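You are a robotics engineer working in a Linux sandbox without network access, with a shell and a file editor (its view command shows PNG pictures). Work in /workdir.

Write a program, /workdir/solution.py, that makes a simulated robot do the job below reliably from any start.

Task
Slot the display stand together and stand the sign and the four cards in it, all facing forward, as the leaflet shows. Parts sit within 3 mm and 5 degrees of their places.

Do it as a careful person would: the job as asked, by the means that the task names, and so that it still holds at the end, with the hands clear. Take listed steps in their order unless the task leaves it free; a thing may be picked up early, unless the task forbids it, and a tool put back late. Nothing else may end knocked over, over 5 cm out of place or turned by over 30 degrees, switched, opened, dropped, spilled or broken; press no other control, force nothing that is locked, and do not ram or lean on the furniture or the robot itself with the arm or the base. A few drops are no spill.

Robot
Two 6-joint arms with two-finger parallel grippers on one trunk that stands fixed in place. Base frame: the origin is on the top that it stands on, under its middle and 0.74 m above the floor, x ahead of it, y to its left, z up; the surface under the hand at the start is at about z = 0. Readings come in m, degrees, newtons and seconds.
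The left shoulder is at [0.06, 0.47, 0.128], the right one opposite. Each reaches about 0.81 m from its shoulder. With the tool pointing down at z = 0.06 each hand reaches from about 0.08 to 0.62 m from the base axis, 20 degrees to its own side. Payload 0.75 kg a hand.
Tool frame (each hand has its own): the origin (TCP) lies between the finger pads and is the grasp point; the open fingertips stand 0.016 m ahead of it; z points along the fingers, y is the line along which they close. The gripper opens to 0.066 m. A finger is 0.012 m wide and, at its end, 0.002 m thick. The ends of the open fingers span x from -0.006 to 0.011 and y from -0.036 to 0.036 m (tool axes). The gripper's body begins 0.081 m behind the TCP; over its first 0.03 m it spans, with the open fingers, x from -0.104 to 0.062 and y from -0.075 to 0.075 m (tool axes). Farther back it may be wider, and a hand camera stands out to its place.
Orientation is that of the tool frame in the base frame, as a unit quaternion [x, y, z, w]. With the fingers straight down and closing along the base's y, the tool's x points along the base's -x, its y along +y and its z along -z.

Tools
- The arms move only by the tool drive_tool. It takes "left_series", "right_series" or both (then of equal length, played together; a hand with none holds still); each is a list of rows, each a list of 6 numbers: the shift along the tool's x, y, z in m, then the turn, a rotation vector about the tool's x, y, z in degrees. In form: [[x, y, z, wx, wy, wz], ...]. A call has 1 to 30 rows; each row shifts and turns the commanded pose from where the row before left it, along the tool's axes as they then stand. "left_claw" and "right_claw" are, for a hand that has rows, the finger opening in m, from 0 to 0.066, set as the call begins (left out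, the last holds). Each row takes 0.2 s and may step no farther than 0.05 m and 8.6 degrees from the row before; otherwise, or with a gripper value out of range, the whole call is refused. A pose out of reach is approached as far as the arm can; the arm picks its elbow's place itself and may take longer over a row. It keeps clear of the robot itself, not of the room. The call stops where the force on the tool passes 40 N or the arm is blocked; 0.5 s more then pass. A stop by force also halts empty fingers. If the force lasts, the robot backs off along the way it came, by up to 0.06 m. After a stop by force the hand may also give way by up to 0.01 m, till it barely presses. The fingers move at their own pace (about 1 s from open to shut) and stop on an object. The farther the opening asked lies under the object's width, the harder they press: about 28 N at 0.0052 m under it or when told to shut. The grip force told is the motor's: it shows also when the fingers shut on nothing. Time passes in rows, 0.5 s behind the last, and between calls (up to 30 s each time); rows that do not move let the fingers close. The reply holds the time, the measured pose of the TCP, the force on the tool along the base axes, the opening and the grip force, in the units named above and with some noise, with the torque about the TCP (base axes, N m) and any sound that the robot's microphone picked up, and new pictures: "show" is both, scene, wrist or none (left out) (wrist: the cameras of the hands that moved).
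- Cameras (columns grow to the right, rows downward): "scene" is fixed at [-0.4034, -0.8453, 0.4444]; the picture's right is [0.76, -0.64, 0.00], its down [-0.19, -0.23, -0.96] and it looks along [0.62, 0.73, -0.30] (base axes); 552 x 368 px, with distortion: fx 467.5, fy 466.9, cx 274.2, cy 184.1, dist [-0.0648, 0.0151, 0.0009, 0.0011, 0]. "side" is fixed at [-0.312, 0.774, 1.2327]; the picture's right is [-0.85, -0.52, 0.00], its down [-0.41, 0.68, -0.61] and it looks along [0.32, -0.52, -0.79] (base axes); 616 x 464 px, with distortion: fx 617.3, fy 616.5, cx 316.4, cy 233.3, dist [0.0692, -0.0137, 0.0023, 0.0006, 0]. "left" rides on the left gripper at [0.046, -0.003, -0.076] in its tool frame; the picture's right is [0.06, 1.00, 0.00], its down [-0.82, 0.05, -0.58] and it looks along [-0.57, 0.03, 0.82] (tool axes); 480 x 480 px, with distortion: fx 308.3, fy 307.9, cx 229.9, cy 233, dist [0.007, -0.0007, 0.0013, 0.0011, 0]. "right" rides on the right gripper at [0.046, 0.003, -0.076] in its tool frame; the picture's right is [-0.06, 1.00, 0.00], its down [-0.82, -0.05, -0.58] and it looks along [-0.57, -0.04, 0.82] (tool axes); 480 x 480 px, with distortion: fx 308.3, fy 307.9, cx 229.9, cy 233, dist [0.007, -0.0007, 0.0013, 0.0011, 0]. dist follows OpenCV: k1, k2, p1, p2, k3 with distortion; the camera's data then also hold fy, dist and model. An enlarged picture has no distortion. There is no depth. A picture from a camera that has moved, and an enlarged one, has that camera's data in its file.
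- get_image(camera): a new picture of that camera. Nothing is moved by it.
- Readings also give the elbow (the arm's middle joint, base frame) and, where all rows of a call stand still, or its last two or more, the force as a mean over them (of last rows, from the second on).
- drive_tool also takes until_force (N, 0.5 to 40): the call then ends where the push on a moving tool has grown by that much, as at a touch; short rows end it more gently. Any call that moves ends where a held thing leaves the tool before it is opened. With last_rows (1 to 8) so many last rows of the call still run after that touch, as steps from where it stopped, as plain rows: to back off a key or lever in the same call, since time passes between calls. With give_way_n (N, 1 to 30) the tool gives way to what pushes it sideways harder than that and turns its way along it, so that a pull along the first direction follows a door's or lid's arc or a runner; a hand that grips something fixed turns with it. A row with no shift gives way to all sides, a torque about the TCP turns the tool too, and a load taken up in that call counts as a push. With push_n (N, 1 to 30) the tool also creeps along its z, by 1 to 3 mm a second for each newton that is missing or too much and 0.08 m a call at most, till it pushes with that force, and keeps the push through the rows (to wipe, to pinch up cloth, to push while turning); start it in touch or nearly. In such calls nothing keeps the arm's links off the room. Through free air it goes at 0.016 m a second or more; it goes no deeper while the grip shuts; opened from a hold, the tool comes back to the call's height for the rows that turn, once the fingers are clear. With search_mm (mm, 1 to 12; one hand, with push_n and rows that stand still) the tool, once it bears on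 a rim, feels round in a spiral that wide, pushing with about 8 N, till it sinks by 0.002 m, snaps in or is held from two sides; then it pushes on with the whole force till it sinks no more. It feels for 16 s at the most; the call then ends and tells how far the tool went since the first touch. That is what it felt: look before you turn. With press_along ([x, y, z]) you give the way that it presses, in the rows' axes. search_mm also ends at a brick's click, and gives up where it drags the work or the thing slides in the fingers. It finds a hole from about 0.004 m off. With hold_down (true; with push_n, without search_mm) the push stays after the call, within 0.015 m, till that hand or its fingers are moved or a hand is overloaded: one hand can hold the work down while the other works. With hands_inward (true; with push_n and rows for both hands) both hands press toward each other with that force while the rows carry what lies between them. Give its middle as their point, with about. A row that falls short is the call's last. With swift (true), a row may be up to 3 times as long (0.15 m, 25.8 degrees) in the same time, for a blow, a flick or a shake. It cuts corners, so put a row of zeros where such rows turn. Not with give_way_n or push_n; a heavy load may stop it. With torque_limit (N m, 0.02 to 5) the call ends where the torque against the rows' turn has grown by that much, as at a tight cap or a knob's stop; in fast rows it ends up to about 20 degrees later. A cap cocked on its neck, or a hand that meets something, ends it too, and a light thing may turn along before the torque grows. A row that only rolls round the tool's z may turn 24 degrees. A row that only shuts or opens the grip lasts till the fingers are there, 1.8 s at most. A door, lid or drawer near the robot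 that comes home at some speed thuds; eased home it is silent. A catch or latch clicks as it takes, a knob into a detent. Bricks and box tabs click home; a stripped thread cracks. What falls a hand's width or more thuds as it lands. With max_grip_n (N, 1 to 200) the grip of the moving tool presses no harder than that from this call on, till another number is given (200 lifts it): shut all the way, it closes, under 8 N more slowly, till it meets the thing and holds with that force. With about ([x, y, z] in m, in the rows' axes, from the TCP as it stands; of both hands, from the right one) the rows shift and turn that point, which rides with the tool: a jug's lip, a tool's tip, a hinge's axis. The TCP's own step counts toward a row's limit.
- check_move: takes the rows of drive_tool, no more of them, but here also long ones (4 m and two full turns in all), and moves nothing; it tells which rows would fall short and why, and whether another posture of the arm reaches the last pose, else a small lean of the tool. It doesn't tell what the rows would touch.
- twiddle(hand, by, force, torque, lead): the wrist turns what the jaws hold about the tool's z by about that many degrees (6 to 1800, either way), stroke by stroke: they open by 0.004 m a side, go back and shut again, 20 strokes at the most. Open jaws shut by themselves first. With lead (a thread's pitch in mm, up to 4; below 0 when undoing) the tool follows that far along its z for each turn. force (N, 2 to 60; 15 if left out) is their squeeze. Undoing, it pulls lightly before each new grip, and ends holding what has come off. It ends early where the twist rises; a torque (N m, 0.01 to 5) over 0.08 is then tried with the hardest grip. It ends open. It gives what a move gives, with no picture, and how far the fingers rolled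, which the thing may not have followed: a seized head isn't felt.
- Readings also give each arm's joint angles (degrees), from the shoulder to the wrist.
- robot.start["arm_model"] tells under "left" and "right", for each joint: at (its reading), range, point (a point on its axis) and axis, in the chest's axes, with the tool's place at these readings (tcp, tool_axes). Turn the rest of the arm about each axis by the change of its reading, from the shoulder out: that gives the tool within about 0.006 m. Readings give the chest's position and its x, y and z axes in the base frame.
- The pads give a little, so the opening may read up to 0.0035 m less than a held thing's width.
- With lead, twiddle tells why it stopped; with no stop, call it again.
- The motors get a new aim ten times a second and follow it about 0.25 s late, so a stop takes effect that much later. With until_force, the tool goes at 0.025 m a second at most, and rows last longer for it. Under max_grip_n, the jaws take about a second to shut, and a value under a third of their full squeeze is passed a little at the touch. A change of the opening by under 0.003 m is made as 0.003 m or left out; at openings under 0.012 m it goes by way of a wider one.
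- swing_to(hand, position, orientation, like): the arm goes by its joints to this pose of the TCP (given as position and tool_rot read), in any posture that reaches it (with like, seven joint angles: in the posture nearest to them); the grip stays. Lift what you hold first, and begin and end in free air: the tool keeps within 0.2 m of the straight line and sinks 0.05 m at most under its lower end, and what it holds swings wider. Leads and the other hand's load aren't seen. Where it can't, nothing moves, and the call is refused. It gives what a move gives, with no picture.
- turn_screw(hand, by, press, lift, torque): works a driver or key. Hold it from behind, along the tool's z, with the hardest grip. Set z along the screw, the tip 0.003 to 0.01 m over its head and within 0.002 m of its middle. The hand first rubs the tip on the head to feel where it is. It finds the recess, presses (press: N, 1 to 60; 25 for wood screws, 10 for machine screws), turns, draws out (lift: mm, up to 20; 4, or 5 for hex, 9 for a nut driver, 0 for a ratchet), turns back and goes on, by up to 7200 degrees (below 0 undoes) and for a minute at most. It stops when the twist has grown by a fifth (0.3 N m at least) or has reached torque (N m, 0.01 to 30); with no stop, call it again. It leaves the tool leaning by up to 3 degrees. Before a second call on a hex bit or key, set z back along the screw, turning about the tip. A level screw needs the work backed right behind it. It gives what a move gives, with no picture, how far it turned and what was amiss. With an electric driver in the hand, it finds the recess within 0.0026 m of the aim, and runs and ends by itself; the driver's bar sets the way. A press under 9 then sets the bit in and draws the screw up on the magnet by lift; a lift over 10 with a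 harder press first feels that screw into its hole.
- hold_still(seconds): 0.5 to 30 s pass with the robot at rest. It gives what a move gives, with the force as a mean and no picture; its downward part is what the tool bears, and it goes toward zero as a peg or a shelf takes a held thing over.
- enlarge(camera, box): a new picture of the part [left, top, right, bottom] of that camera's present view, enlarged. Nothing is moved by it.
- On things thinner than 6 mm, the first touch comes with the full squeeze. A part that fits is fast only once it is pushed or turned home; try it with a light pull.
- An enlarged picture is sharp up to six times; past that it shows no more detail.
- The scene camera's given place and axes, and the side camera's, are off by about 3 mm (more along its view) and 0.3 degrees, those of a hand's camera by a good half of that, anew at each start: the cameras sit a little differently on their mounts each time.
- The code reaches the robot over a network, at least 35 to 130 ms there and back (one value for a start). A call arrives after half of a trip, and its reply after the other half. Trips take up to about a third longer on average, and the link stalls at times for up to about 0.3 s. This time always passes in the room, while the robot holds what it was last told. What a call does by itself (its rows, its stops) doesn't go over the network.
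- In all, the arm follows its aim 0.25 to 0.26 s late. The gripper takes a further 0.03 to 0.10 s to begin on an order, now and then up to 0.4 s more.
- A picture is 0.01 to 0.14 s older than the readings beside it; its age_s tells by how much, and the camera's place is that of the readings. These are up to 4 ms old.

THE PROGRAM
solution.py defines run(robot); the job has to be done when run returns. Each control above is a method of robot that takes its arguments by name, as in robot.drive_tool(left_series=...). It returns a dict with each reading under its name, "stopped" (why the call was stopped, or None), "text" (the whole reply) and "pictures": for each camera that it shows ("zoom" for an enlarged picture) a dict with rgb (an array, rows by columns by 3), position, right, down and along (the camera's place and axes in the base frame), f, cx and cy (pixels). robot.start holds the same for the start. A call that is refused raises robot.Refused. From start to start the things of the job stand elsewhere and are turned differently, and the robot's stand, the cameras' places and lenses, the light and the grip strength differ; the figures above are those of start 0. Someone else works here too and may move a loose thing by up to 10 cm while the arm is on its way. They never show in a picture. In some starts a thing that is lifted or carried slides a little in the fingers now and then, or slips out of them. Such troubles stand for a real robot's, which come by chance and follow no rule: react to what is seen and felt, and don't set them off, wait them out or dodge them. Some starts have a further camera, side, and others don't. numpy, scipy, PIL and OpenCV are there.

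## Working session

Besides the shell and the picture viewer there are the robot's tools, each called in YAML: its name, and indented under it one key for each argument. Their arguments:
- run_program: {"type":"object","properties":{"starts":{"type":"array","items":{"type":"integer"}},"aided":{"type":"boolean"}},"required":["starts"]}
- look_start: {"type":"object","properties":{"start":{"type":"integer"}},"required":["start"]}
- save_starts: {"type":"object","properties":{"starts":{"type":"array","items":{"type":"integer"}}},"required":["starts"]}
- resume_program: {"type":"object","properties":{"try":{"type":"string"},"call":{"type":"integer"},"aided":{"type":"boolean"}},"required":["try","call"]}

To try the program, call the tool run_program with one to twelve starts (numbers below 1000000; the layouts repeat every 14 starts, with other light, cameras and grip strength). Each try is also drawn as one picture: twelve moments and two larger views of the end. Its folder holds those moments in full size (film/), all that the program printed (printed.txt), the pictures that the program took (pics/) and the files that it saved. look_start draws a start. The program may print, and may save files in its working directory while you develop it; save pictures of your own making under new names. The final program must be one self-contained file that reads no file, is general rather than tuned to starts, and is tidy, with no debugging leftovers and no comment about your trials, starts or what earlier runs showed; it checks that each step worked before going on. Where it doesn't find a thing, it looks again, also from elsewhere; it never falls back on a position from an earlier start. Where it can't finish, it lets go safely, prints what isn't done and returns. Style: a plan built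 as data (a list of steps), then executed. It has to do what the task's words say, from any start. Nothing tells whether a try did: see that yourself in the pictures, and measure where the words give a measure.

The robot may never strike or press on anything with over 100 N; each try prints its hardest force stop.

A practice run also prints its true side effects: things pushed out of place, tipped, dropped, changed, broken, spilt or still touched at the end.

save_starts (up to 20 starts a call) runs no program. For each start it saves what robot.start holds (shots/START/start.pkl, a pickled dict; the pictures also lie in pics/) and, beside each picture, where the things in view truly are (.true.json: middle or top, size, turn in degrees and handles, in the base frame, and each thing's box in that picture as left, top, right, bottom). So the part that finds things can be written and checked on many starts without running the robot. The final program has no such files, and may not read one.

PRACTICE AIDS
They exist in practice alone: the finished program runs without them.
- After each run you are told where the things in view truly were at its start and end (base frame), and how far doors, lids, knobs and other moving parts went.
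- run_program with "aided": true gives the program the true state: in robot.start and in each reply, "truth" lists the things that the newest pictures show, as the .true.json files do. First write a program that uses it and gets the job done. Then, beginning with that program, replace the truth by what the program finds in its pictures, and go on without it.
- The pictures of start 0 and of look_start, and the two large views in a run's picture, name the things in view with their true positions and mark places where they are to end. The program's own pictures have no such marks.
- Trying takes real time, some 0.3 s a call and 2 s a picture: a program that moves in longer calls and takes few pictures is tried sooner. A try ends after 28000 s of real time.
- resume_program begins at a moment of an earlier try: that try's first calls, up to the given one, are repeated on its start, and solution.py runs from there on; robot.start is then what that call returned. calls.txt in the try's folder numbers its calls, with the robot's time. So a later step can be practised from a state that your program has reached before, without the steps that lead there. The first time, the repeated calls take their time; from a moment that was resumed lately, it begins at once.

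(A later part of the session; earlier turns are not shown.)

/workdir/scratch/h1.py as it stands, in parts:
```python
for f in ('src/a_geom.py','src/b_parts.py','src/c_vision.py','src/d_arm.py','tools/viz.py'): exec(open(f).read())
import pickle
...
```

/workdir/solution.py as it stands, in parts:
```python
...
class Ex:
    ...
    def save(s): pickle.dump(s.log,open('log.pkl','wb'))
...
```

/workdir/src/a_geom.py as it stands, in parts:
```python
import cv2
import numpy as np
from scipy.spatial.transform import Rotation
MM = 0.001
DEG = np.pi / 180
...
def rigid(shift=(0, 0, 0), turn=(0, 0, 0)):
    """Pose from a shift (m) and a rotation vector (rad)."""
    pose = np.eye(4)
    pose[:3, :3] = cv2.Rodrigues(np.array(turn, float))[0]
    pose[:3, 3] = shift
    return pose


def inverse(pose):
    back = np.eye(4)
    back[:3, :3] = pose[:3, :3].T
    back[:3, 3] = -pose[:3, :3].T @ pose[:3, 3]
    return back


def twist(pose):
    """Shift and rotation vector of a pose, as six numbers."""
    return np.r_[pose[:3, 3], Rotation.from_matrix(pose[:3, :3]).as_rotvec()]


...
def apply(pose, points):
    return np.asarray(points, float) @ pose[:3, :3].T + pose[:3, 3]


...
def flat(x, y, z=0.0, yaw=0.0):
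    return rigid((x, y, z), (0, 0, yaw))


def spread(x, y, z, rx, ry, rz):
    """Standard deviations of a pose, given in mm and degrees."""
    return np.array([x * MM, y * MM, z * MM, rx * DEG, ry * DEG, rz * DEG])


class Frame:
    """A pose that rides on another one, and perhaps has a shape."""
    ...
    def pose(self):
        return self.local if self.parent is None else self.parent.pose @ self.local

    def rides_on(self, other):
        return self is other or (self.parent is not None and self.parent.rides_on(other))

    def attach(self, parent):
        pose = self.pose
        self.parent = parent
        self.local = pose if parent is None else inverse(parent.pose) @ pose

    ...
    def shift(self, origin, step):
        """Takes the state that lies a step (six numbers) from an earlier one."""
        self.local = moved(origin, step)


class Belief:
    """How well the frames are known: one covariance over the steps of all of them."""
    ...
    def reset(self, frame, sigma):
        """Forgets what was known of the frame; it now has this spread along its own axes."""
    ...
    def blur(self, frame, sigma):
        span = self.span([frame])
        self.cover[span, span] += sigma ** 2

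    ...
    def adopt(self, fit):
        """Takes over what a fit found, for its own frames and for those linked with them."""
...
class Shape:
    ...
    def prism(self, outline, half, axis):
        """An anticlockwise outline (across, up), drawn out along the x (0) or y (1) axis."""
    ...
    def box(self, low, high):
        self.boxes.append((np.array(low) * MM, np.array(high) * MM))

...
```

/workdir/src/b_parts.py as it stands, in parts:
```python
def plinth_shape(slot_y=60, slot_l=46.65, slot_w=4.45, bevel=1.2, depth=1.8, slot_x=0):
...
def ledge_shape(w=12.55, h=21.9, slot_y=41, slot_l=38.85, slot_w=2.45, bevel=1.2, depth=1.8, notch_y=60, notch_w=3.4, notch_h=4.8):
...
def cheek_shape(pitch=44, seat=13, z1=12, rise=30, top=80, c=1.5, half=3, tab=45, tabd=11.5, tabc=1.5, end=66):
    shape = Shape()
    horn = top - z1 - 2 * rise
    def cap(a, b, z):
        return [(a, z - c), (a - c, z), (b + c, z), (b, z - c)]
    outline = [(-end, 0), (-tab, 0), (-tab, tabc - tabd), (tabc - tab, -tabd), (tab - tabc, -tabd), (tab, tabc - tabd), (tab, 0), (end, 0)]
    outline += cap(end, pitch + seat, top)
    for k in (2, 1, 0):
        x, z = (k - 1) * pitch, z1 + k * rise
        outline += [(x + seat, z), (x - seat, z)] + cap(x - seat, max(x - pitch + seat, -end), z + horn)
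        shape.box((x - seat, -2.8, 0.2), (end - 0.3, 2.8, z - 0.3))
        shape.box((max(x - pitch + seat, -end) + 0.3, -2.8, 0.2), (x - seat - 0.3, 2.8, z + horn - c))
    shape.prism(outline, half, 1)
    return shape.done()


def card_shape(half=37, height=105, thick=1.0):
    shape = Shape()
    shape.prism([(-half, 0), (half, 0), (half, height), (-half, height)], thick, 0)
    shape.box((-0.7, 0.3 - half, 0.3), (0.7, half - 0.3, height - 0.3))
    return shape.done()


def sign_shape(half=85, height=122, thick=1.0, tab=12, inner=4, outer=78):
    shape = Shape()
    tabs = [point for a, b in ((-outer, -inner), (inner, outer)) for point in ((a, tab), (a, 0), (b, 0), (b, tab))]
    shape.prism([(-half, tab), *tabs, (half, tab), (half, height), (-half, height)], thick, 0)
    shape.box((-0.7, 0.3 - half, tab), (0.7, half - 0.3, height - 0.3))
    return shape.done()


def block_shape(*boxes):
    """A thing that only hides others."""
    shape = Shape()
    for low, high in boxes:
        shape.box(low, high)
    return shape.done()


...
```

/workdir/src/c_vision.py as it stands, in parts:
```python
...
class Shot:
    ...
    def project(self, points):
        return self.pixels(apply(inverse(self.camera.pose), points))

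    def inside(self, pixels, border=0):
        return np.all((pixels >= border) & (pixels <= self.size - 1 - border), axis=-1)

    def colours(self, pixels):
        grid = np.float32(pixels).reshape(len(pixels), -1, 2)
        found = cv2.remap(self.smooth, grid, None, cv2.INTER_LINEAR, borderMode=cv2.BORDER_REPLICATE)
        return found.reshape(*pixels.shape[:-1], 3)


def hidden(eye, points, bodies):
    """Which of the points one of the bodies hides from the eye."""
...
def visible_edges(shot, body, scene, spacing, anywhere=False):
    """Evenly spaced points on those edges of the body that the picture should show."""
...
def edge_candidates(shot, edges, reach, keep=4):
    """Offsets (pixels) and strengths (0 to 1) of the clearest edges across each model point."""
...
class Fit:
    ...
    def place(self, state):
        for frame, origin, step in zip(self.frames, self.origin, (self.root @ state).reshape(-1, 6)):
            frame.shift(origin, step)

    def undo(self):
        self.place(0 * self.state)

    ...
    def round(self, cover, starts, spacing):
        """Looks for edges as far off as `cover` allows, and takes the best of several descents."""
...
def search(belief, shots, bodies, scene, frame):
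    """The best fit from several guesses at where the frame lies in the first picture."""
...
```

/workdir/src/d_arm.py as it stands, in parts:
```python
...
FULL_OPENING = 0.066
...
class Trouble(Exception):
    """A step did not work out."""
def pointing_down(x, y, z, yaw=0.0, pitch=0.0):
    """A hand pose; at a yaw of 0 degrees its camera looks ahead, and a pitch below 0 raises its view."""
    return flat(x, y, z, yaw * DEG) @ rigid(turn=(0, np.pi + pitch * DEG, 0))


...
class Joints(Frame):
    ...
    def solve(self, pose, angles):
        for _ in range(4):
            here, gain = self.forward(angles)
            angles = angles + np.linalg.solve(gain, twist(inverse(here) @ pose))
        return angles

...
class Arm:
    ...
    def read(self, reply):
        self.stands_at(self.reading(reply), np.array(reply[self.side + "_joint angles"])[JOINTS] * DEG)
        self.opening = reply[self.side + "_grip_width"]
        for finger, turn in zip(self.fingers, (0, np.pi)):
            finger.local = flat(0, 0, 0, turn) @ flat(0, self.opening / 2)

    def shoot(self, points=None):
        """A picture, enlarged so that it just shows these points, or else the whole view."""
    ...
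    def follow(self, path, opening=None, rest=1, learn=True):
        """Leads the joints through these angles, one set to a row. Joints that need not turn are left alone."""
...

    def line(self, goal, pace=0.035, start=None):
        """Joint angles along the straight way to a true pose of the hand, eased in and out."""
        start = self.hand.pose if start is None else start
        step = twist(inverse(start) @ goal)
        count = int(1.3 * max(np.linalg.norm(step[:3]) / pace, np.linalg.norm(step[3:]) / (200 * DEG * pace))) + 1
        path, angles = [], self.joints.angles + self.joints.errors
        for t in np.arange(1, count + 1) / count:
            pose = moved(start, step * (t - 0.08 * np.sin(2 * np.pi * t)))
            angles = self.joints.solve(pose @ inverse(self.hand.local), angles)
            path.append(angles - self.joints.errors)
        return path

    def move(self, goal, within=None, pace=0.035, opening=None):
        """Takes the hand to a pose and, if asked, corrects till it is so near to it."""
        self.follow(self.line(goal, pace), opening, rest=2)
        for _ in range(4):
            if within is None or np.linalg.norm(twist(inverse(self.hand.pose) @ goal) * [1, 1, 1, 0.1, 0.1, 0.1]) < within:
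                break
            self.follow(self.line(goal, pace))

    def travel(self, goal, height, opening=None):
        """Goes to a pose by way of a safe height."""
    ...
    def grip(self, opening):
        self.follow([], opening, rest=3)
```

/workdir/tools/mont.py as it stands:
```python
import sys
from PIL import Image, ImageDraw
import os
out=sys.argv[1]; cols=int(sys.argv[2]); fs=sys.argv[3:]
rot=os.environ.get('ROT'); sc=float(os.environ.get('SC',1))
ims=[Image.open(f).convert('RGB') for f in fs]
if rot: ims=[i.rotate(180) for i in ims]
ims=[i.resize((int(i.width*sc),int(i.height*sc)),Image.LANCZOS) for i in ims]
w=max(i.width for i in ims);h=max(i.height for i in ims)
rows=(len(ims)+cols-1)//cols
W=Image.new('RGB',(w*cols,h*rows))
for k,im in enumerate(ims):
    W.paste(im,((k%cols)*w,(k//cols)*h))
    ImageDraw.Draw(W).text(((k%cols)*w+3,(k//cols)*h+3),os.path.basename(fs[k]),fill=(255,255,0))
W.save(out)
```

```bash
cd /workdir && cat > src/e_job.py <<'EOF'


# ---------------------------------------------------------------- the job

@dataclass
class Kind:
    """A kind of part and how it is handled. Lengths are in m."""

    shape: Shape
    side: str               # the hand that takes it
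    grasp: np.ndarray       # that hand's pose on the part
    top: float              # the part's height above its origin
    foot: float             # where its lowest point lies
    gap: float              # finger opening to take it with
    release: float          # finger opening to leave it with
    clear: float            # above this height over its seat it touches nothing
    entry: float            # at this height over its seat it enters the tight fit
    play: tuple             # how near to the seat it has to be then, along x and y


CHEEK = Kind(cheek_shape(), "left", pointing_down(0.022, 0, 0.062), 0.080, -0.0115, 0.032, 0.032, 0.0115, 0.0115, (0.0008, 0.0005))
LEDGE = Kind(ledge_shape(), "left", pointing_down(0, 0, 0.021, -90), 0.022, 0, 0.044, 0.038, 0.013, 0.005, (0.0005, 0.00025))
SIGN = Kind(sign_shape(), "right", pointing_down(0, 0, 0.112, 90), 0.122, 0, 0.026, 0.018, 0.012, 0.012, (0.0004, 0.0007))
CARD = Kind(card_shape(), "right", pointing_down(0, 0, 0.098, 90), 0.105, 0, 0.026, 0.016, 0.012, 0.012, (0.0004, 0.0007))

COLOURS = {"pink": (238, 165, 205), "purple": (120, 85, 185), "yellow": (225, 195, 65), "green": (40, 130, 105)}

SURVEY = [
    ("left", "plinth", pointing_down(0.09, 0.03, 0.24)),
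    ("left", "plinth", pointing_down(0.17, 0.13, 0.24, -90)),
    ("left", "board", pointing_down(0.0, 0.24, 0.2)),
    ("left", "board", pointing_down(0.06, 0.30, 0.2, -90)),
    ("right", "plinth", pointing_down(0.17, -0.1, 0.24, 90)),
    ("right", "plinth", pointing_down(0.09, -0.03, 0.24)),
    ("right", "rack", pointing_down(-0.02, -0.25, 0.25)),
]


@dataclass
class Step:
    name: str
    kind: Kind
    host: str
    seat: tuple


PLAN = [
    Step("left cheek", CHEEK, "plinth", (0, 0.060, 0.020)),
    Step("right cheek", CHEEK, "plinth", (0, -0.060, 0.020)),
    Step("front ledge", LEDGE, "plinth", (-0.044, 0, 0.027)),
    Step("middle ledge", LEDGE, "plinth", (0, 0, 0.057)),
    Step("top ledge", LEDGE, "plinth", (0.044, 0, 0.087)),
    Step("sign", SIGN, "top ledge", (0, 0, 0.010)),
    Step("purple card", CARD, "middle ledge", (0, 0.041, 0.010)),
    Step("yellow card", CARD, "middle ledge", (0, -0.041, 0.010)),
    Step("green card", CARD, "front ledge", (0, 0.041, 0.010)),
    Step("pink card", CARD, "front ledge", (0, -0.041, 0.010)),
]


def raised(pose, height):
    return rigid((0, 0, height)) @ pose


class Job:
    def __init__(self, robot):
        self.belief = Belief()
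        self.arms = {side: Arm(robot, side, self.belief) for side in ("left", "right")}
        self.parts, self.found, self.placed = [], set(), {}
        self.plinth = self.add_part("plinth", None, flat(0.17, 0), plinth_shape(), spread(25, 20, 0.1, 0.05, 0.05, 9))
        board = Frame(None, flat(0.2, 0.245, 0.02), block_shape(((-72, -48, -12), (72, 48, -0.5))))
        rack = Frame(None, flat(0.15, -0.255, 0.008), block_shape(((-160, -98, 0), (15, 98, 12))))
        self.groups = {"plinth": self.plinth, "board": board, "rack": rack}
        for holder in (board, rack):
            self.belief.reset(holder, spread(18, 18, 0.5, 0.1, 0.1, 6))
        for y in (-0.035, 0.035):
            self.add_part("cheek", board, flat(0, y), CHEEK.shape, spread(0.7, 0.7, 0.2, 0.7, 0.1, 0.3))
        for x in (-0.100, -0.156, -0.212):
            self.add_part("ledge", board, flat(x, 0, -0.012), LEDGE.shape, spread(2.5, 5, 0.2, 0.1, 0.1, 2))
        self.add_part("sign", rack, flat(0, 0), SIGN.shape, spread(1, 1, 0.5, 0.1, 1.5, 0.3))
        for x, y in product((-0.0715, -0.1415), (0.053, -0.053)):
            self.add_part("card", rack, flat(x, y), CARD.shape, spread(1.5, 1, 0.5, 0.1, 2, 0.4))
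        hands = [frame for arm in self.arms.values() for frame in (arm.hand, *arm.fingers)]
        self.scene = [*self.parts, board, rack, *hands]
        self.placed["plinth"] = self.plinth

    def add_part(self, name, parent, local, shape, sigma):
        self.parts.append(self.belief.reset(Frame(parent, local, shape, name), sigma))
        return self.parts[-1]

    # ------------------------------------------------------------ looking

    def look(self, shots, wanted, around=None):
        """Brings the belief up to date, if the pictures show the wanted parts. `around` widens the search."""
        bodies = [part for part in self.parts if part in wanted or part in self.found
                  and sum(len(visible_edges(shot, part, self.scene, 12)["index"]) for shot in shots) > 8]
        if around is None:
            fit = Fit(self.belief, shots, bodies, self.scene).run(24)
        else:
            fit = search(self.belief, shots, bodies, self.scene, around)
        self.fit = fit
        if any(fit.support[part] < 0.33 or fit.seen[part] < 8 for part in wanted):
            return False
        self.belief.adopt(fit)
        self.found.update(wanted)
        return True

    def survey(self):
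        for side, name, view in SURVEY:
            arm, group = self.arms[side], self.groups[name]
            arm.travel(view, 0.2, FULL_OPENING)
            shot = arm.shoot()
            wanted = [part for part in self.parts if part.rides_on(group)
                      and len(visible_edges(shot, part, self.scene, 12)["index"]) > 20]
            if not self.look([shot], wanted, group):
                raise Trouble(f"the {name} was not found")
        self.name_cards(shot)

    def name_cards(self, shot):
        cards = [part for part in self.parts if part.name == "card"]
        grid = np.array([(-1.5, y, z) for y in range(-30, 31, 6) for z in range(20, 100, 6)]) * MM
        tints = []
        for card in cards:
            points = apply(card.pose, grid)
            pixels = shot.project(points)
            shown = shot.inside(pixels) & ~hidden(shot.camera.pose[:3, 3], points, self.scene)
            tint = np.median(shot.colours(pixels[shown]), axis=0)
            tints.append(tint / tint.sum())
        names = min(permutations(COLOURS), key=lambda names: sum(
            np.linalg.norm(tint - np.divide(COLOURS[name], sum(COLOURS[name]))) for tint, name in zip(tints, names)))
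        for card, name in zip(cards, names):
            card.name = name + " card"

    # ------------------------------------------------------------ taking

    def take(self, part, kind):
        arm = self.arms[kind.side]
        above = kind.top + 0.036 - kind.grasp[2, 3]
        arm.travel(raised(part.pose @ kind.grasp, above), 0.2, FULL_OPENING)
        self.belief.blur(part, spread(0.5, 0.5, 0.1, 0.1, 0.1, 0.3))
        if not self.look([arm.shoot()], [part]):
            raise Trouble(f"the {part.name} is not where it was")
        arm.move(raised(part.pose @ kind.grasp, above - 0.012), 0.002, opening=kind.gap)
        arm.move(part.pose @ kind.grasp, 0.001, pace=0.01)
        arm.grip(0)
        part.attach(arm.hand)
        held = twist(kind.grasp @ part.local)
        closing = np.abs(kind.grasp[:3, 1])
        part.local = inverse(kind.grasp) @ rigid(held[:3] * (1 - closing), held[3:] * closing)
        self.belief.reset(part, spread(*(2 - 1.3 * closing), *(0.7 + 0.8 * closing)))
        arm.move(raised(arm.hand.pose, 0.025), pace=0.008)

    # ------------------------------------------------------------ fitting

    def watch(self, side):
        """Puts a hand where its camera sees the front of the stand from the side."""
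        sign = 1 if side == "left" else -1
        x, y = self.plinth.pose[:2, 3]
        view = pointing_down(max(x - 0.11, 0.04), y + sign * 0.21, 0.2, -sign * 60, -12)
        arm = self.arms[side]
        if np.linalg.norm((arm.hand.pose - view)[:3, 3]) > 0.025:
            arm.travel(view, 0.2, FULL_OPENING)
        return arm

    def sight(self, part, kind, host, seat, watcher):
        arm = self.arms[kind.side]
        outline = part.shape.points[::10]
        shots = [watcher.shoot(np.r_[apply(part.pose, outline), apply(host.pose @ seat, outline)]), arm.shoot()]
        self.belief.blur(self.plinth, spread(0.4, 0.4, 0, 0, 0, 0.2))
        self.belief.blur(part, spread(0.3, 0.3, 0.3, 0.3, 0.3, 0.3))
        if not self.look(shots, [part, host]):
            raise Trouble(f"the {part.name} or the {host.name} is not where it should be")

    def offset(self, part, host, seat):
        return twist(inverse(host.pose @ seat) @ part.pose)

    def course(self, part, kind, host, seat, height):
        """Turns of shoulder and wrist that bring the part's foot to this height over its seat."""
        arm = self.arms[kind.side]
        foot = part.pose @ flat(0, 0, kind.foot)
        miss = twist(inverse(foot) @ host.pose @ seat @ flat(0, 0, kind.foot + height))
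        lever = inverse(foot) @ arm.joints.pose
        turns = lever[:3, :3] @ arm.joints.gain[3:]
        gain = np.r_[lever[:3, :3] @ arm.joints.gain[:3] + np.cross(lever[:3, 3], turns.T).T, turns]
        rows, columns = [0, 1, 2, 5], SHOULDER + WRIST
        course = np.zeros(6)
        course[columns] = np.linalg.solve(gain[np.ix_(rows, columns)], miss[rows])
        return course, gain[:, WRIST] @ course[WRIST]

    def line_up(self, part, kind, host, seat):
        """Turns the wrist till lowering the shoulder would lead the part into its fit."""
        arm = self.arms[kind.side]
        for _ in range(8):
            course, miss = self.course(part, kind, host, seat, kind.entry)
            if np.all(np.abs(miss[:2]) < kind.play) and abs(miss[5]) < 0.25 * DEG:
                return True
            course[SHOULDER] = 0
            arm.follow([arm.joints.angles + course])
        return False

    def sink(self, part, kind, host, seat):
        arm = self.arms[kind.side]
        for press in (0.003, 0.005, 0.007):
            course, _ = self.course(part, kind, host, seat, kind.entry - press)
            course[WRIST] = 0
            arm.follow(arm.joints.angles + np.outer([0.4, 0.7, 1], course), learn=False)
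            if self.offset(part, host, seat)[2] < kind.entry - 0.0022:
                return True
        return False

    def fit_in(self, part, kind, host, seat):
        arm = self.arms[kind.side]
        watcher = self.watch("left" if kind.side == "right" else "right")

        def over(height):
            return host.pose @ seat @ flat(0, 0, height) @ inverse(part.local)

        height = 0.145 + kind.grasp[2, 3] - kind.foot
        arm.travel(over(kind.clear + 0.025), height)
        self.sight(part, kind, host, seat, watcher)
        for attempt in range(5):
            arm.move(over(kind.clear + 0.008), 0.001)
            arm.move(over(kind.entry + 0.003), pace=0.004)
            self.line_up(part, kind, host, seat)
            self.sight(part, kind, host, seat, watcher)
            self.line_up(part, kind, host, seat)
            if self.sink(part, kind, host, seat):
                break
            self.sight(part, kind, host, seat, watcher)
        else:
            raise Trouble(f"the {part.name} does not go in")
        arm.follow(arm.line(over(-0.003), 0.003), learn=False)
        self.sight(part, kind, host, seat, watcher)
        arm.grip(kind.release)
        part.attach(host)
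        self.belief.reset(part, spread(0.7, 0.7, 1.5, 1.5, 1.5, 0.7))
        arm.move(raised(arm.hand.pose, kind.top + 0.04 - kind.grasp[2, 3]), pace=0.012)
        self.sight(part, kind, host, seat, watcher)

    def do(self, step):
        spare = [part for part in self.parts if part not in self.placed.values() and step.name.endswith(part.name)]
        part = spare[0]
        self.take(part, step.kind)
        self.fit_in(part, step.kind, self.placed[step.host], rigid(step.seat))
        self.placed[step.name] = part


def run(robot):
    job = Job(robot)
    job.survey()
    for step in PLAN:
        job.do(step)
EOF
python3 - <<'EOF'
s=open('/workdir/src/a_geom.py').read()
s=s.replace('import cv2\n','from dataclasses import dataclass\nfrom itertools import permutations, product\n\nimport cv2\n',1)
open('/workdir/src/a_geom.py','w').write(s)
EOF
cat > tools/dev.py <<'EOF'


# ---- development hooks (not part of the final program)
import pickle, time, traceback, copy
from PIL import Image
np.set_printoptions(precision=2, suppress=True, linewidth=220, floatmode='fixed', sign=' ')
LOG = []; DEV = dict(calls=0, looks=0, job=None)
def say(*a): LOG.append(f"[{DEV['calls']}] " + ' '.join(str(x) for x in a))
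def six(t): return np.r_[t[:3] * 1000, t[3:] / DEG]
def overlay(shot, bodies, scene):
    im = np.clip(shot.raw, 0, 255).astype(np.uint8).copy()
    for b in bodies:
        e = visible_edges(shot, b, scene, 9)
        if not len(e['index']): continue
        o, s = edge_candidates(shot, e, np.full(len(e['index']), 4.))
        noise = np.hypot(0.6, 0.12e-3 * shot.f / e["points"][:, 2])
        m = (s * np.exp(-0.25 * (o / noise[:, None]) ** 2)).max(1)
        for u, mm in zip(e['pixels'], m):
            cv2.circle(im, tuple(np.int32(np.round(u * 16))), 14, (0, 255, 0) if mm > 0.4 else (255, 0, 0), -1, cv2.LINE_AA, 4)
    return im[::-1, ::-1]
def wrap(cls, name, after=None, before=None):
    old = getattr(cls, name)
    def new(self, *a, **k):
        if before: before(self, *a, **k)
        r = old(self, *a, **k)
        if after: after(self, r, *a, **k)
        return r
    setattr(cls, name, new)
wrap(Shot, '__init__', lambda s, r, p, c: setattr(s, 'raw', p['rgb']))
def before_look(j, shots, wanted, *a, **k):
    DEV['t'] = time.process_time(); DEV['prior'] = [inverse(shots[0].camera.pose) @ w.pose for w in wanted]
    if DEV.get('dump'):
        robots = {s: arm.robot for s, arm in j.arms.items()}
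        for arm in j.arms.values(): arm.robot = None
        j.fit = None
        try: DEV['blob'] = dump_state(j, shots, wanted, a, k)
        finally:
            for s, arm in j.arms.items(): arm.robot = robots[s]
def dump_state(j, shots, wanted, a, k):
    frames = list(dict.fromkeys([*j.belief.frames, *j.scene])); ix = lambda f: None if f is None else frames.index(f)
    return dict(frames=[(f.name, ix(f.parent), f.local.copy(), getattr(f, 'angles', None), getattr(f, 'errors', None)) for f in frames],
                cover=j.belief.cover.copy(), found=[ix(f) for f in j.found], wanted=[ix(f) for f in wanted], args=[ix(x) if isinstance(x, Frame) else x for x in a],
                shots=[(ix(s.camera), s.f, s.centre, cv2.imencode('.png', s.raw)[1]) for s in shots])
def after_look(j, ok, shots, wanted, *a, **k):
    DEV['looks'] += 1; f = j.fit; n = DEV['looks']
    say(f'look{n}', 'OK' if ok else 'FAIL', f'{time.process_time() - DEV["t"]:.1f}s z2={f.state @ f.state:.0f}',
        ' '.join(f"{'*' if b in wanted else ''}{b.name[:6]}:{f.support[b]:.2f}/{f.seen[b]}" for b in f.bodies))
    if not ok: f.place(f.state)
    if wanted: say('     moved', six(twist(inverse(DEV['prior'][0]) @ inverse(shots[0].camera.pose) @ wanted[0].pose)))
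    Image.fromarray(np.concatenate([overlay(s, f.bodies, j.scene) for s in shots], 1)).save(f'look{n:03d}.jpg', quality=92)
    if not ok: f.undo()
    if DEV.get('dump'): pickle.dump(DEV['blob'], open(f'look{n:03d}.pkl', 'wb'))
wrap(Job, 'look', after_look, before_look)
wrap(Job, '__init__', lambda j, r, robot: DEV.update(job=j))
class Spy:
    def __init__(s, robot): s._r = robot; s.start = robot.start; s.Refused = robot.Refused
    def __getattr__(s, name):
        def call(**k):
            r = getattr(s._r, name)(**k); DEV['calls'] += 1; DEV['last'] = r
            if r.get('stopped'): say('STOPPED', r['stopped'])
            if 'sound' in r.get('text', '') or 'heard' in r.get('text', ''): say('SOUND', [l for l in r['text'].split('\n') if 'sound' in l or 'heard' in l])
            return r
        return call
HOOKS
plain_run = run
def run(robot):
    DEV['dump'] = True
    try: plain_run(Spy(robot))
    except Exception as e:
        say(traceback.format_exc()); print('EXC', repr(e)[:200])
    j = DEV['job']
    for s, a in j.arms.items(): say(s, 'errors', a.joints.errors / DEG, 'mount', six(twist(inverse(a.mount) @ a.camera.local)), 'bias', (a.bias / DEG).ravel())
    open('log.txt', 'w').write('\n'.join(LOG) + '\n')
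EOF
cat > tools/hooks.py <<'EOF'
wrap(Job, 'do', None, lambda j, step: say('=====', step.name))
wrap(Arm, 'move', lambda a, r, goal, *x, **k: say('  move', a.side, goal[:3, 3] * 1000, 'err', six(twist(inverse(goal) @ a.hand.pose))))
wrap(Arm, 'grip', lambda a, r, o: say('  grip', o, a.opening, DEV['last'][a.side + '_finger_force']))
wrap(Job, 'sight', lambda j, r, p, k, h, s, w: say('  offset', six(j.offset(p, h, s)), 'inhand', six(twist(k.grasp @ p.local)) if p.parent is j.arms[k.side].hand else ''))
wrap(Job, 'line_up', lambda j, r, p, k, h, s: say('  line_up', r, six(j.course(p, k, h, s, k.entry)[1]), 'offset', six(j.offset(p, h, s))))
wrap(Job, 'sink', lambda j, r, p, k, h, s: say('  sink', r, six(j.offset(p, h, s))))
EOF
cat > tools/build.py <<'EOF'
import sys,glob
src=''.join(open(f).read() for f in sorted(glob.glob('/workdir/src/*.py')))
if 'final' not in sys.argv:
    hooks=open('/workdir/tools/hooks.py').read()+''.join(open(f).read() for f in sys.argv[1:])
    src+=open('/workdir/tools/dev.py').read().replace('HOOKS\n',hooks)
open('/workdir/solution.py','w').write(src)
compile(src,'solution.py','exec')
EOF
python3 tools/build.py && python3 - <<'EOF'
import pickle,sys
sys.path.insert(0,'/workdir')
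import solution as s
class R: start=pickle.load(open('shots/3/start.pkl','rb'))
j=s.Job(R); a=j.arms['left']; print(a.hand.pose, a.mount, (a.aim-a.joints.angles)/s.DEG)
print(s.np.array(a.line(s.pointing_down(0.09,0.03,0.24)))[[0,1,-1]]/s.DEG)
EOF
```

```text
[[-1.00 -0.00 -0.01  0.40]
 [-0.00  1.00  0.00  0.47]
 [ 0.01  0.00 -1.00  0.25]
 [ 0.00  0.00  0.00  1.00]] [[ 0.06 -0.82 -0.57  0.05]
 [ 1.00  0.05  0.04 -0.00]
 [-0.00 -0.57  0.82 -0.08]
 [ 0.00  0.00  0.00  1.00]] [ 0.00 -0.45 -0.15  0.00 -0.07  0.00]
[[ 2.03 -5.47 92.51 -0.10 93.45  2.08]
 [ 4.24 -6.95 94.17 -0.07 93.27  4.29]
 [86.08 16.86 65.10  0.04 98.04 86.04]]
```

run_program:
  starts: [3]

```text
start 3: the program ran to its end; ended at 92 s after 58 calls; force stops 0; side effects: stand cheek1 is still touched; picture: runs/009_start3/film.png
truly, at the start (base frame, m): oak plinth middle [0.179, 0.002, 0.01], turned -87.0 degrees; stepped cheek middle [0.191, 0.281, 0.054], turned -86.0 degrees; stepped cheek middle [0.195, 0.211, 0.054], turned -86.0 degrees; slotted ledge middle [-0.019, 0.236, 0.019], turned -85.0 degrees; slotted ledge middle [0.038, 0.236, 0.019], turned -88.0 degrees; slotted ledge middle [0.094, 0.235, 0.019], turned -85.0 degrees; green stall card middle [0.072, -0.312, 0.061], turned -93.0 degrees; pink stall card middle [0.007, -0.202, 0.061], turned -93.0 degrees; purple stall card middle [0.002, -0.308, 0.061], turned -93.0 degrees; yellow stall card middle [0.077, -0.206, 0.061], turned -93.0 degrees; stall sign middle [0.148, -0.262, 0.069], turned -93.0 degrees; lantern post middle [0.305, -0.517, 0.065], turned -90.0 degrees; purple lantern panel middle [0.356, -0.545, 0.057], turned -90.0 degrees; green lantern panel middle [0.39, -0.545, 0.057],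 turned -90.0 degrees; lantern post middle [0.305, -0.573, 0.065], turned -90.0 degrees; lantern post middle [0.25, -0.517, 0.065], turned -90.0 degrees
truly, at the end (base frame, m): oak plinth middle [0.179, 0.002, 0.01], turned -87.0 degrees; stepped cheek middle [0.191, 0.278, 0.19], turned -86.0 degrees; stepped cheek middle [0.176, 0.061, 0.054], turned -87.0 degrees; slotted ledge middle [-0.019, 0.236, 0.019], turned -85.0 degrees; slotted ledge middle [0.038, 0.236, 0.019], turned -88.0 degrees; slotted ledge middle [0.094, 0.235, 0.019], turned -85.0 degrees; green stall card middle [0.072, -0.312, 0.061], turned -93.0 degrees; pink stall card middle [0.007, -0.202, 0.061], turned -93.0 degrees; purple stall card middle [0.002, -0.308, 0.061], turned -93.0 degrees; yellow stall card middle [0.077, -0.206, 0.061], turned -93.0 degrees; stall sign middle [0.148, -0.262, 0.069], turned -93.0 degrees; stall card rack middle [0.076, -0.259, 0.01], turned -93.0 degrees; stand parts board middle [0.113, 0.241, 0.01], turned -86.0 degrees; crescent type block middle [0.249, 0.429, 0.02], turned -86.0 degrees; letter a type block middle [0.313, 0.429, 0.02], turned -93.0 degrees; letter a type block middle [0.249, 0.495, 0.02], turned 82.0 degrees
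EXC Refused('row 14 steps farther than a row can; nothing moved')
```

```bash
cd /workdir && cat runs/009_start3/log.txt | cut -c1-220; python3 tools/mont.py scratch/m.png 4 runs/009_start3/look00[1-8].jpg
```

```text
[1]   move left [  90.00   30.00  240.00] err [ 0.80 -0.30  2.70 -0.34 -0.34  0.11]
[2] look1 OK 0.6s z2=2 *plinth:0.64/140
[2]      moved [-6.45 -4.30  2.83 -0.77  1.70  8.39]
[3]   move left [ 170.00  130.00  240.00] err [-2.03 -0.66 -1.47 -0.41 -0.40 -0.01]
[4] look2 OK 0.4s z2=8 *plinth:0.75/128
[4]      moved [ 6.78 -8.77  3.56 -1.37  0.46  0.06]
[5]   move left [   0.00  240.00  200.00] err [-0.73  0.66  0.82 -0.13  0.10  0.19]
[6] look3 OK 0.9s z2=13 *cheek:0.67/68 *cheek:0.71/64 *ledge:0.80/113 *ledge:0.77/139 *ledge:0.59/169
[6]      moved [-10.27   7.01  -3.80  -0.91   1.03   5.88]
[7]   move left [  60.00  300.00  200.00] err [-0.51 -0.01  0.47  0.07  0.01 -0.18]
[8] look4 OK 0.6s z2=8 plinth:0.73/76 cheek:0.61/15 *cheek:0.75/63 *ledge:0.68/132 *ledge:0.68/131 *ledge:0.71/123
[8]      moved [-1.56 -2.87 -1.43 -0.51  0.35 -0.20]
[9]   move right [ 170.00 -100.00  240.00] err [ 1.30  0.10  0.60  0.40  0.24  0.08]
[10] look5 OK 0.6s z2=5 *plinth:0.77/131 cheek:0.57/48 cheek:0.56/43 ledge:0.75/61 ledge:0.74/59
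[10]      moved [-6.30 19.45  3.54  3.03  0.53 -1.22]
[11]   move right [ 90.00 -30.00 240.00] err [-0.11  0.15  0.46  0.02 -0.35  0.14]
[12] look6 OK 0.5s z2=1 *plinth:0.66/128 ledge:0.74/32
[12]      moved [-0.13  0.10  1.04  0.18 -0.11  0.05]
[13]   move right [ -20.00 -250.00  250.00] err [ 1.35  0.35 -0.12 -0.26 -0.30  0.01]
[14] look7 OK 0.7s z2=4 *sign:0.82/46 *card:0.64/26 *card:0.62/23 *card:0.78/30 *card:0.67/29
[14]      moved [-9.46 -4.93 -1.40  0.10  0.82 -2.94]
[14] ===== left cheek
[16]   move left [ 212.29  212.66  135.96] err [-0.31  0.39 -2.19  0.16 -0.02 -0.15]
[17] look8 OK 0.1s z2=4 plinth:0.95/31 *cheek:0.66/84 cheek:0.69/59
[17]      moved [ 1.24  2.30 -0.89  0.20  0.06  0.20]
[19]   move left [ 211.57  213.83  123.86] err [-0.88  0.46  1.18 -0.18  0.23 -0.39]
[21]   move left [ 211.57  213.83   81.86] err [-0.38 -0.15 -0.02  0.02 -0.05  0.00]
[22]   grip 0 0.0047 33.2
[23]   move left [ 212.46  213.49  107.07] err [-0.08 -0.46 -1.47  0.17 -0.12 -0.13]
[24]   move right [  63.23 -206.79  200.00] err [ 0.38  1.53 -1.21 -0.19 -0.34 -0.01]
[27]   move left [ 192.87   64.30  118.73] err [ 0.62  0.68  0.74 -0.18 -0.11  0.09]
[29] look9 OK 0.2s z2=5 *plinth:0.65/200 *cheek:0.69/202 cheek:0.72/73 ledge:0.79/13
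[29]      moved [-1.10  2.61  3.32 -0.03 -0.44 -0.11]
[29]   offset [-0.43  1.22 35.89  0.00 -0.34 -0.18] inhand [-1.66  0.47  0.58 -0.15  0.27  0.03]
[32]   move left [ 190.97   62.99  101.06] err [-0.21  0.49  0.00  0.06  0.09  0.11]
[33]   move left [ 190.97   62.99   96.06] err [-1.20 -0.77 -1.01  0.07 -0.13  0.14]
[36]   line_up True [ 0.10 -0.42 -0.01 -0.11 -0.02 -0.20] offset [-0.03  0.04 12.76  0.38 -0.03  0.20]
[38] look10 OK 0.1s z2=1 *plinth:0.62/159 *cheek:0.72/206 cheek:0.77/31
[38]      moved [-0.16 -0.37 -0.02 -0.08  0.11  0.07]
[38]   offset [ 0.23 -0.40 12.43  0.37 -0.00  0.20] inhand [-1.73  0.41  0.41 -0.23  0.38  0.08]
[38]   line_up True [-0.17  0.09  0.01  0.00  0.04 -0.20] offset [ 0.23 -0.40 12.43  0.37 -0.00  0.20]
[39]   sink True [-0.87 -0.65  8.62  0.57  0.31  0.18]
[42] look11 OK 0.3s z2=26 *plinth:0.66/107 *cheek:0.74/172
[42]      moved [-0.16  0.87  0.37  1.04  0.23 -0.07]
[42]   offset [-0.09 -1.39  0.54  0.90  0.14 -0.12] inhand [-2.07  1.31  0.04  0.43  0.68  0.05]
[43]   grip 0.032 0.032 0.1
[44]   move left [ 190.76   61.26  138.55] err [ 0.58  0.21 -1.29  0.07  0.19  0.06]
[46] look12 OK 0.2s z2=5 *plinth:0.70/168 *cheek:0.69/274 cheek:0.91/9
[46]      moved [ 0.13  0.79  1.90 -0.95  0.03  0.01]
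[46]   offset [ 0.16 -0.36  0.21 -0.28  0.17 -0.05] inhand 
[46] ===== right cheek
[49]   move left [ 206.04  282.86  135.58] err [ 0.20  0.56 -0.85  0.24 -0.23  0.26]
[50] look13 OK 0.0s z2=1 *cheek:0.79/71
[50]      moved [ 0.23  0.22 -0.46 -0.08  0.16  0.01]
[51]   move left [ 206.23  283.05  123.52] err [ 0.72 -0.04 -0.26  0.19 -0.23  0.26]
[54]   move left [ 206.23  283.05   81.52] err [-0.05 -0.63 -0.17 -0.14  0.07 -0.09]
[55]   grip 0 0.0047 32.8
[56]   move left [ 206.24  281.61  107.78] err [-0.35 -1.13 -1.10  0.15 -0.25 -0.05]
[57] Traceback (most recent call last):
  File "solution.py", line 1033, in run
    try: plain_run(Spy(robot))
         ~~~~~~~~~^^^^^^^^^^^^
  File "solution.py", line 960, in run
    job.do(step)
    ~~~~~~^^^^^^
  File "solution.py", line 985, in new
    r = old(self, *a, **k)
  File "solution.py", line 952, in do
    self.fit_in(part, step.kind, self.placed[step.host], rigid(step.seat))
    ~~~~~~~~~~~^^^^^^^^^^^^^^^^^^^^^^^^^^^^^^^^^^^^^^^^^^^^^^^^^^^^^^^^^^^
  File "solution.py", line 927, in fit_in
    arm.travel(over(kind.clear + 0.025), height)
    ~~~~~~~~~~^^^^^^^^^^^^^^^^^^^^^^^^^^^^^^^^^^
  File "solution.py", line 704, in travel
    self.follow(self.line(there), opening, rest=0, learn=False)
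    ~~~~~~~~~~~^^^^^^^^^^^^^^^^^^^^^^^^^^^^^^^^^^^^^^^^^^^^^^^^
  File "solution.py", line 667, in follow
    reply = self.robot.drive_tool(**{self.side + "_series": rows[first:first + 30]}, **claw)
  File "solution.py", line 1019, in call
    r = getattr(s._r, name)(**k); DEV['calls'] += 1; DEV['last'] = r
           ~~~~~~~~~~~~^^
Refused: row 14 steps farther than a row can; nothing moved

[57] left errors [ 1.32  0.45 -0.17 -3.12  1.83 -4.67] mount [-0.73 -1.79  0.34  0.04  0.00  0.04] bias [-0.04 -0.08  0.03  0.21  0.24  0.06 -0.03 -0.01  0.16  0.14  0.02 -0.23]
[57] right errors [ 0.48  0.39 -0.40 -1.31  2.79 -0.06] mount [ 0.99  1.71 -1.32  0.02 -0.00 -0.01] bias [-0.31  0.11 -0.28  0.57  0.08 -0.47 -0.66  0.11  0.05  0.34  0.18 -0.57]
```

View /workdir/scratch/m.png

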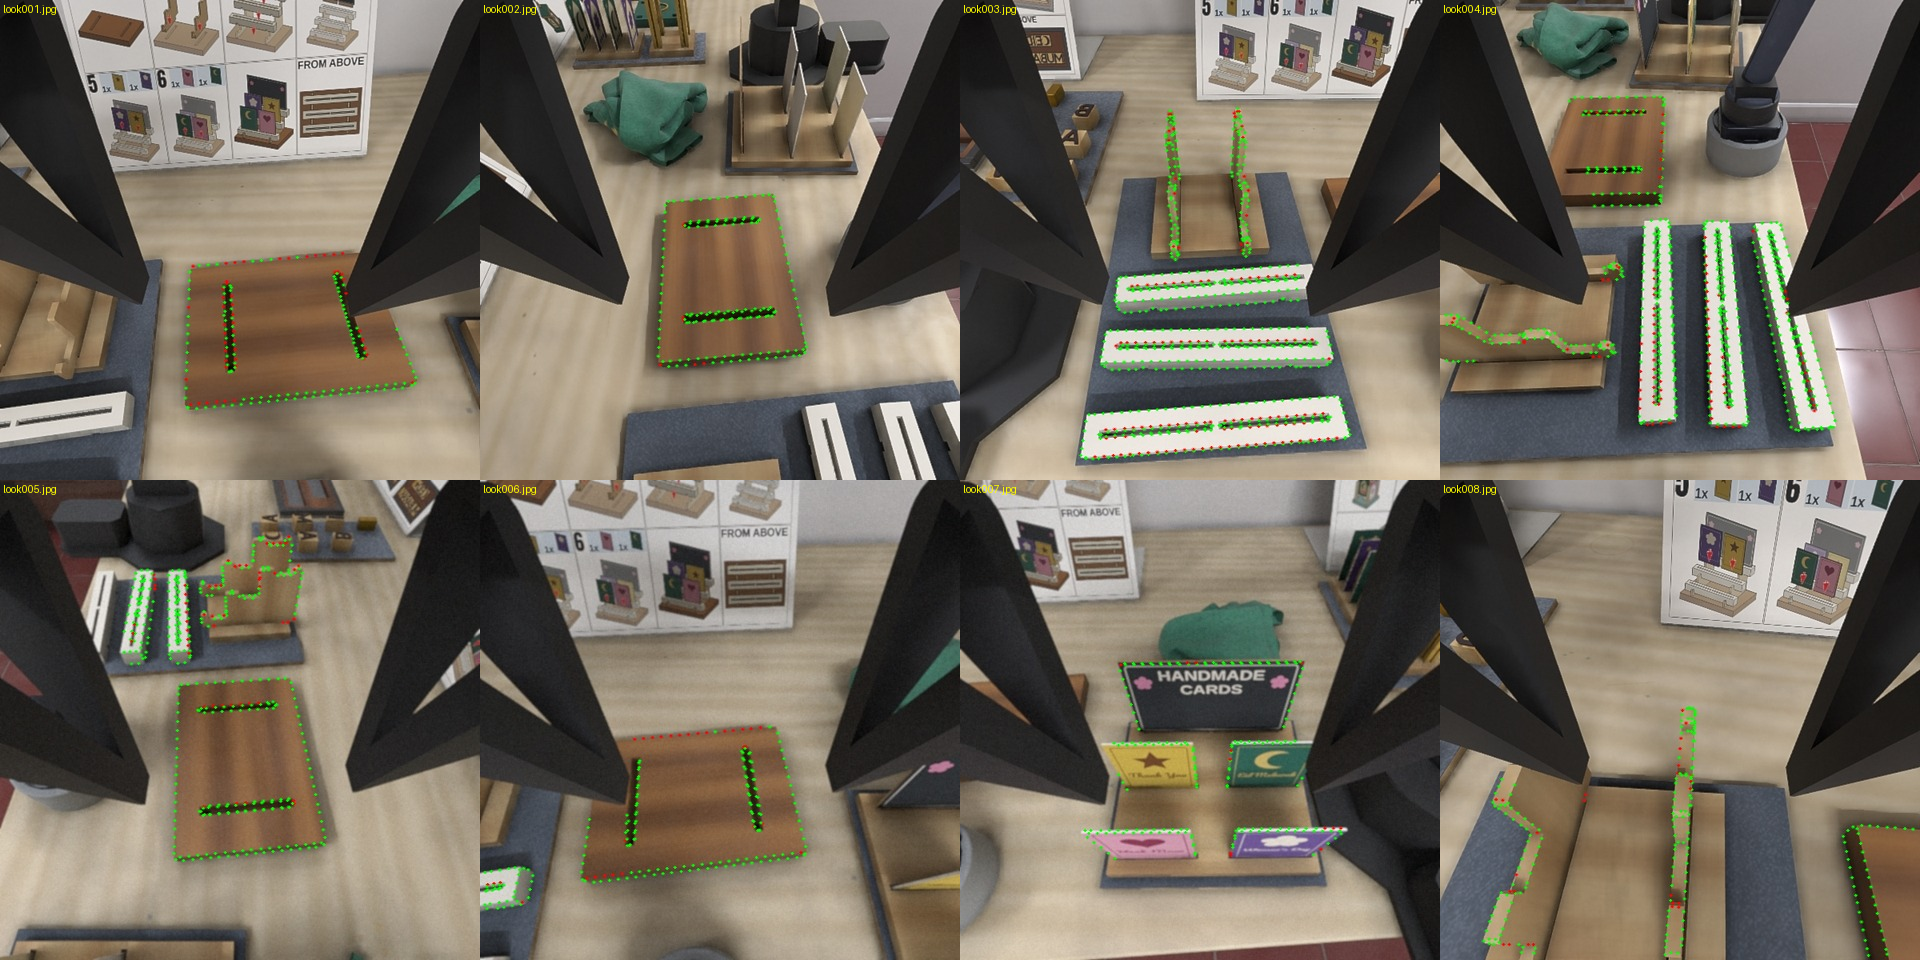

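```bash
cd /workdir && tail -3 runs/009_start3/calls.txt; python3 - <<'EOF'
import pickle,sys
sys.path.insert(0,'/workdir')
import solution as s, numpy as np
class R:
    start=pickle.load(open('shots/3/start.pkl','rb'))
    def drive_tool(self,**k):
        r=np.array(k['left_series']); print(np.c_[np.linalg.norm(r[:,:3],axis=1)*1000,np.linalg.norm(r[:,3:],axis=1)].T); raise SystemExit
j=s.Job(R()); a=j.arms['left']
a.joints.errors=np.array([1.32,0.45,-0.17,-3.12,1.83,-4.67])*s.DEG
q=a.joints.angles
for g in (s.pointing_down(.3,.35,.22),s.pointing_down(.206,.2816,.2185,4)): q=a.joints.solve(g,q)
a.joints.angles=q-a.joints.errors; a.joints.shift(a.joints.errors); a.aim=a.joints.angles+a.lag(q,-np.ones(6))
a.follow(a.line(s.pointing_down(.2,-.057,.2185,3)))
EOF
python3 tools/mont.py scratch/m.png 2 runs/009_start3/look0{09,10,11,12}.jpg
```

```text
55 88.3 s drive_tool
56 90.3 s drive_tool
57 92.0 s drive_tool
[[ 17.02  16.21  21.26  27.36  31.87  37.14  38.60  37.11  33.01  27.21  21.04  40.08  38.41   0.00]
 [  1.59   0.14   0.16   0.19   0.53   0.22   0.25   0.28   0.30   0.32   0.34   2.63   2.64   0.00]]
```

View /workdir/scratch/m.png

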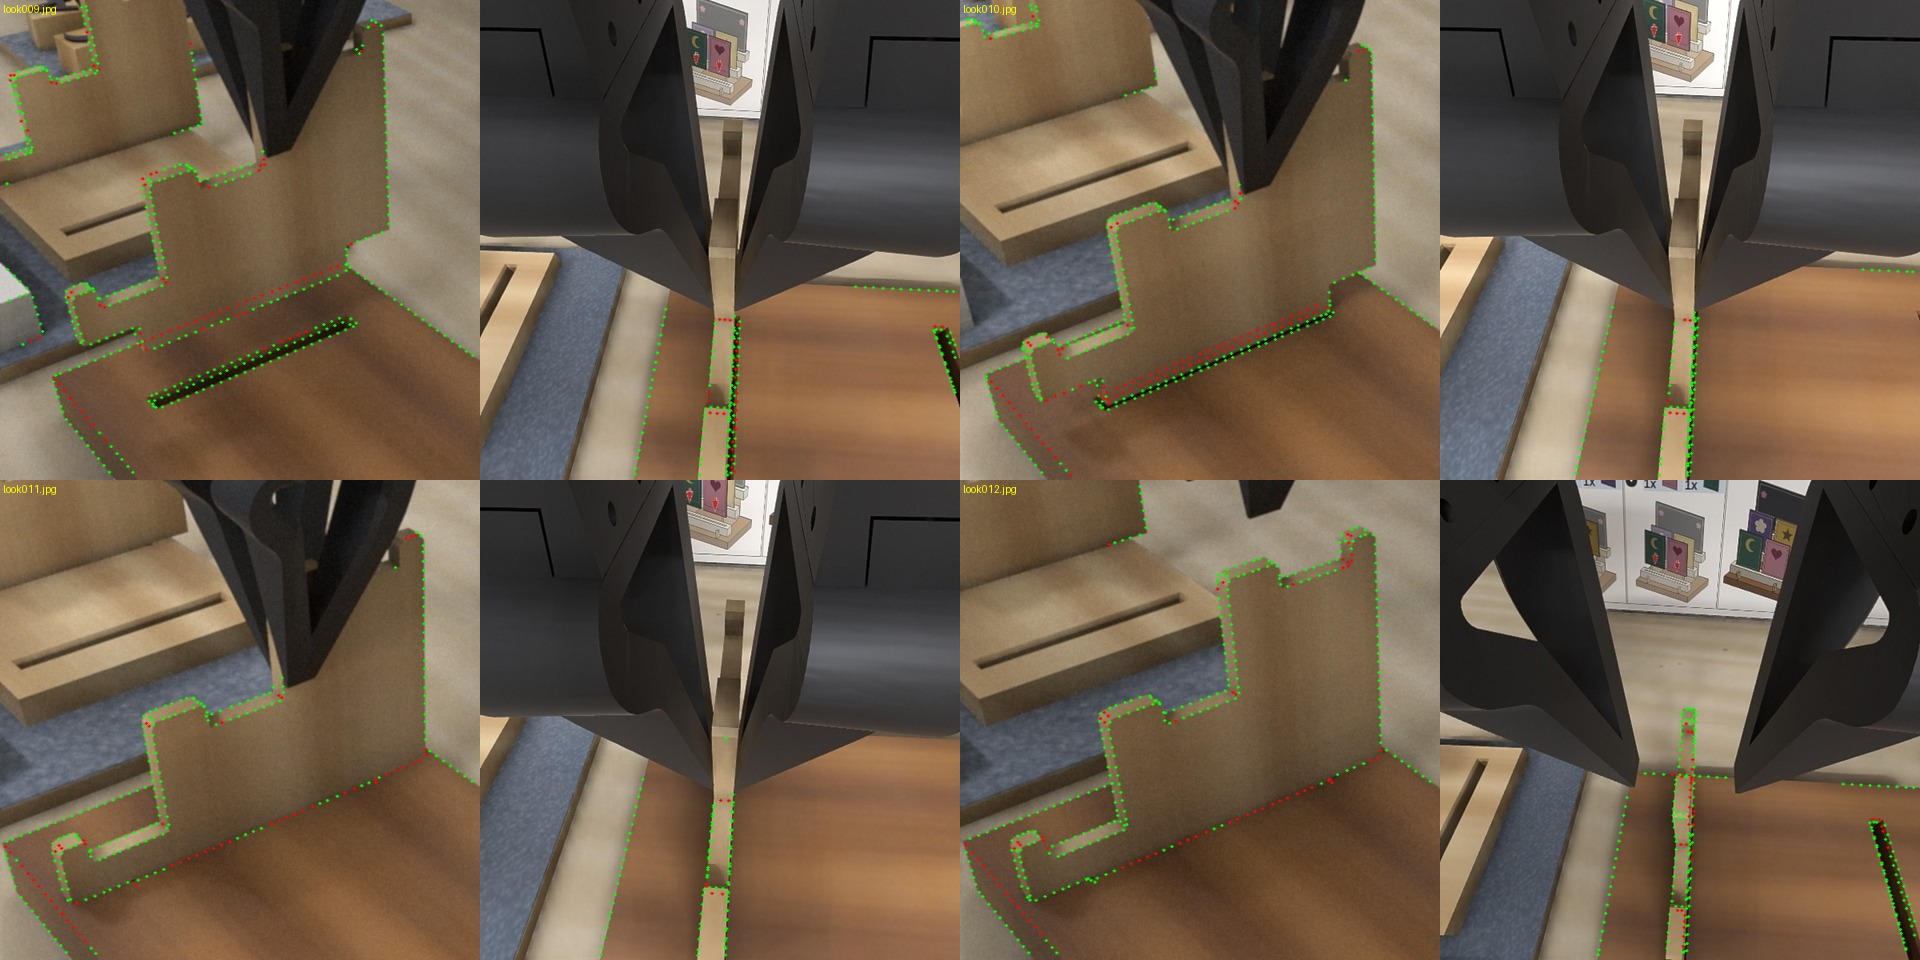

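```bash
cd /workdir && python3 - <<'EOF'
import re
s=open('src/b_parts.py').read()
s=s.replace("    shape.prism(outline, half, 1)\n","    shape.prism(outline, half, 1)\n    shape.box((0.3 - tab, -2.8, tabc - tabd), (tab - 0.3, 2.8, 1))\n")
open('src/b_parts.py','w').write(s)
s=open('src/d_arm.py').read()
s=s.replace('''            angles = self.joints.solve(pose @ inverse(self.hand.local), angles)
''','''            if self.stretch(pose) > 0.995:
                raise Trouble(f"the {self.side} arm does not reach so far")
            angles = self.joints.solve(pose @ inverse(self.hand.local), angles)
''')
s=s.replace('''    def line(self, goal''','''    def stretch(self, pose):
        """The share of the arm's length that it takes to hold the hand so."""
        _, shoulder, elbow, _, wrist, _ = self.joints.points
        length = np.linalg.norm(elbow - shoulder) + np.linalg.norm(wrist - elbow)
        return np.linalg.norm(apply(pose @ inverse(self.joints.tool), wrist) - shoulder) / length

    def line(self, goal''')
s=s.replace("if self.stretch(pose) > 0.995:","if self.stretch(pose) > max(0.995, self.stretch(start)):")
open('src/d_arm.py','w').write(s)
s=open('src/e_job.py').read()
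s=s.replace("pointing_down(0, 0, 0.112, 90)","pointing_down(0, 0, 0.112, 90, -15)").replace("pointing_down(0, 0, 0.098, 90)","pointing_down(0, 0, 0.098, 90, -15)")
s=s.replace('''    Step("left cheek", CHEEK, "plinth", (0, 0.060, 0.020)),
    Step("right cheek", CHEEK, "plinth", (0, -0.060, 0.020)),''','''    Step("right cheek", CHEEK, "plinth", (0, -0.060, 0.020)),
    Step("left cheek", CHEEK, "plinth", (0, 0.060, 0.020)),''')
s=s.replace("height = 0.145 + kind.grasp[2, 3] - kind.foot","height = (0.05 if kind is CHEEK else 0.13) + kind.grasp[2, 3] - kind.foot")
s=s.replace("arm.travel(raised(part.pose @ kind.grasp, above), 0.2, FULL_OPENING)","arm.travel(raised(part.pose @ kind.grasp, above), 0.14 if kind.side == 'left' else 0.2, FULL_OPENING)")
open('src/e_job.py','w').write(s)
EOF
python3 tools/build.py
```

```text
(no output)
```

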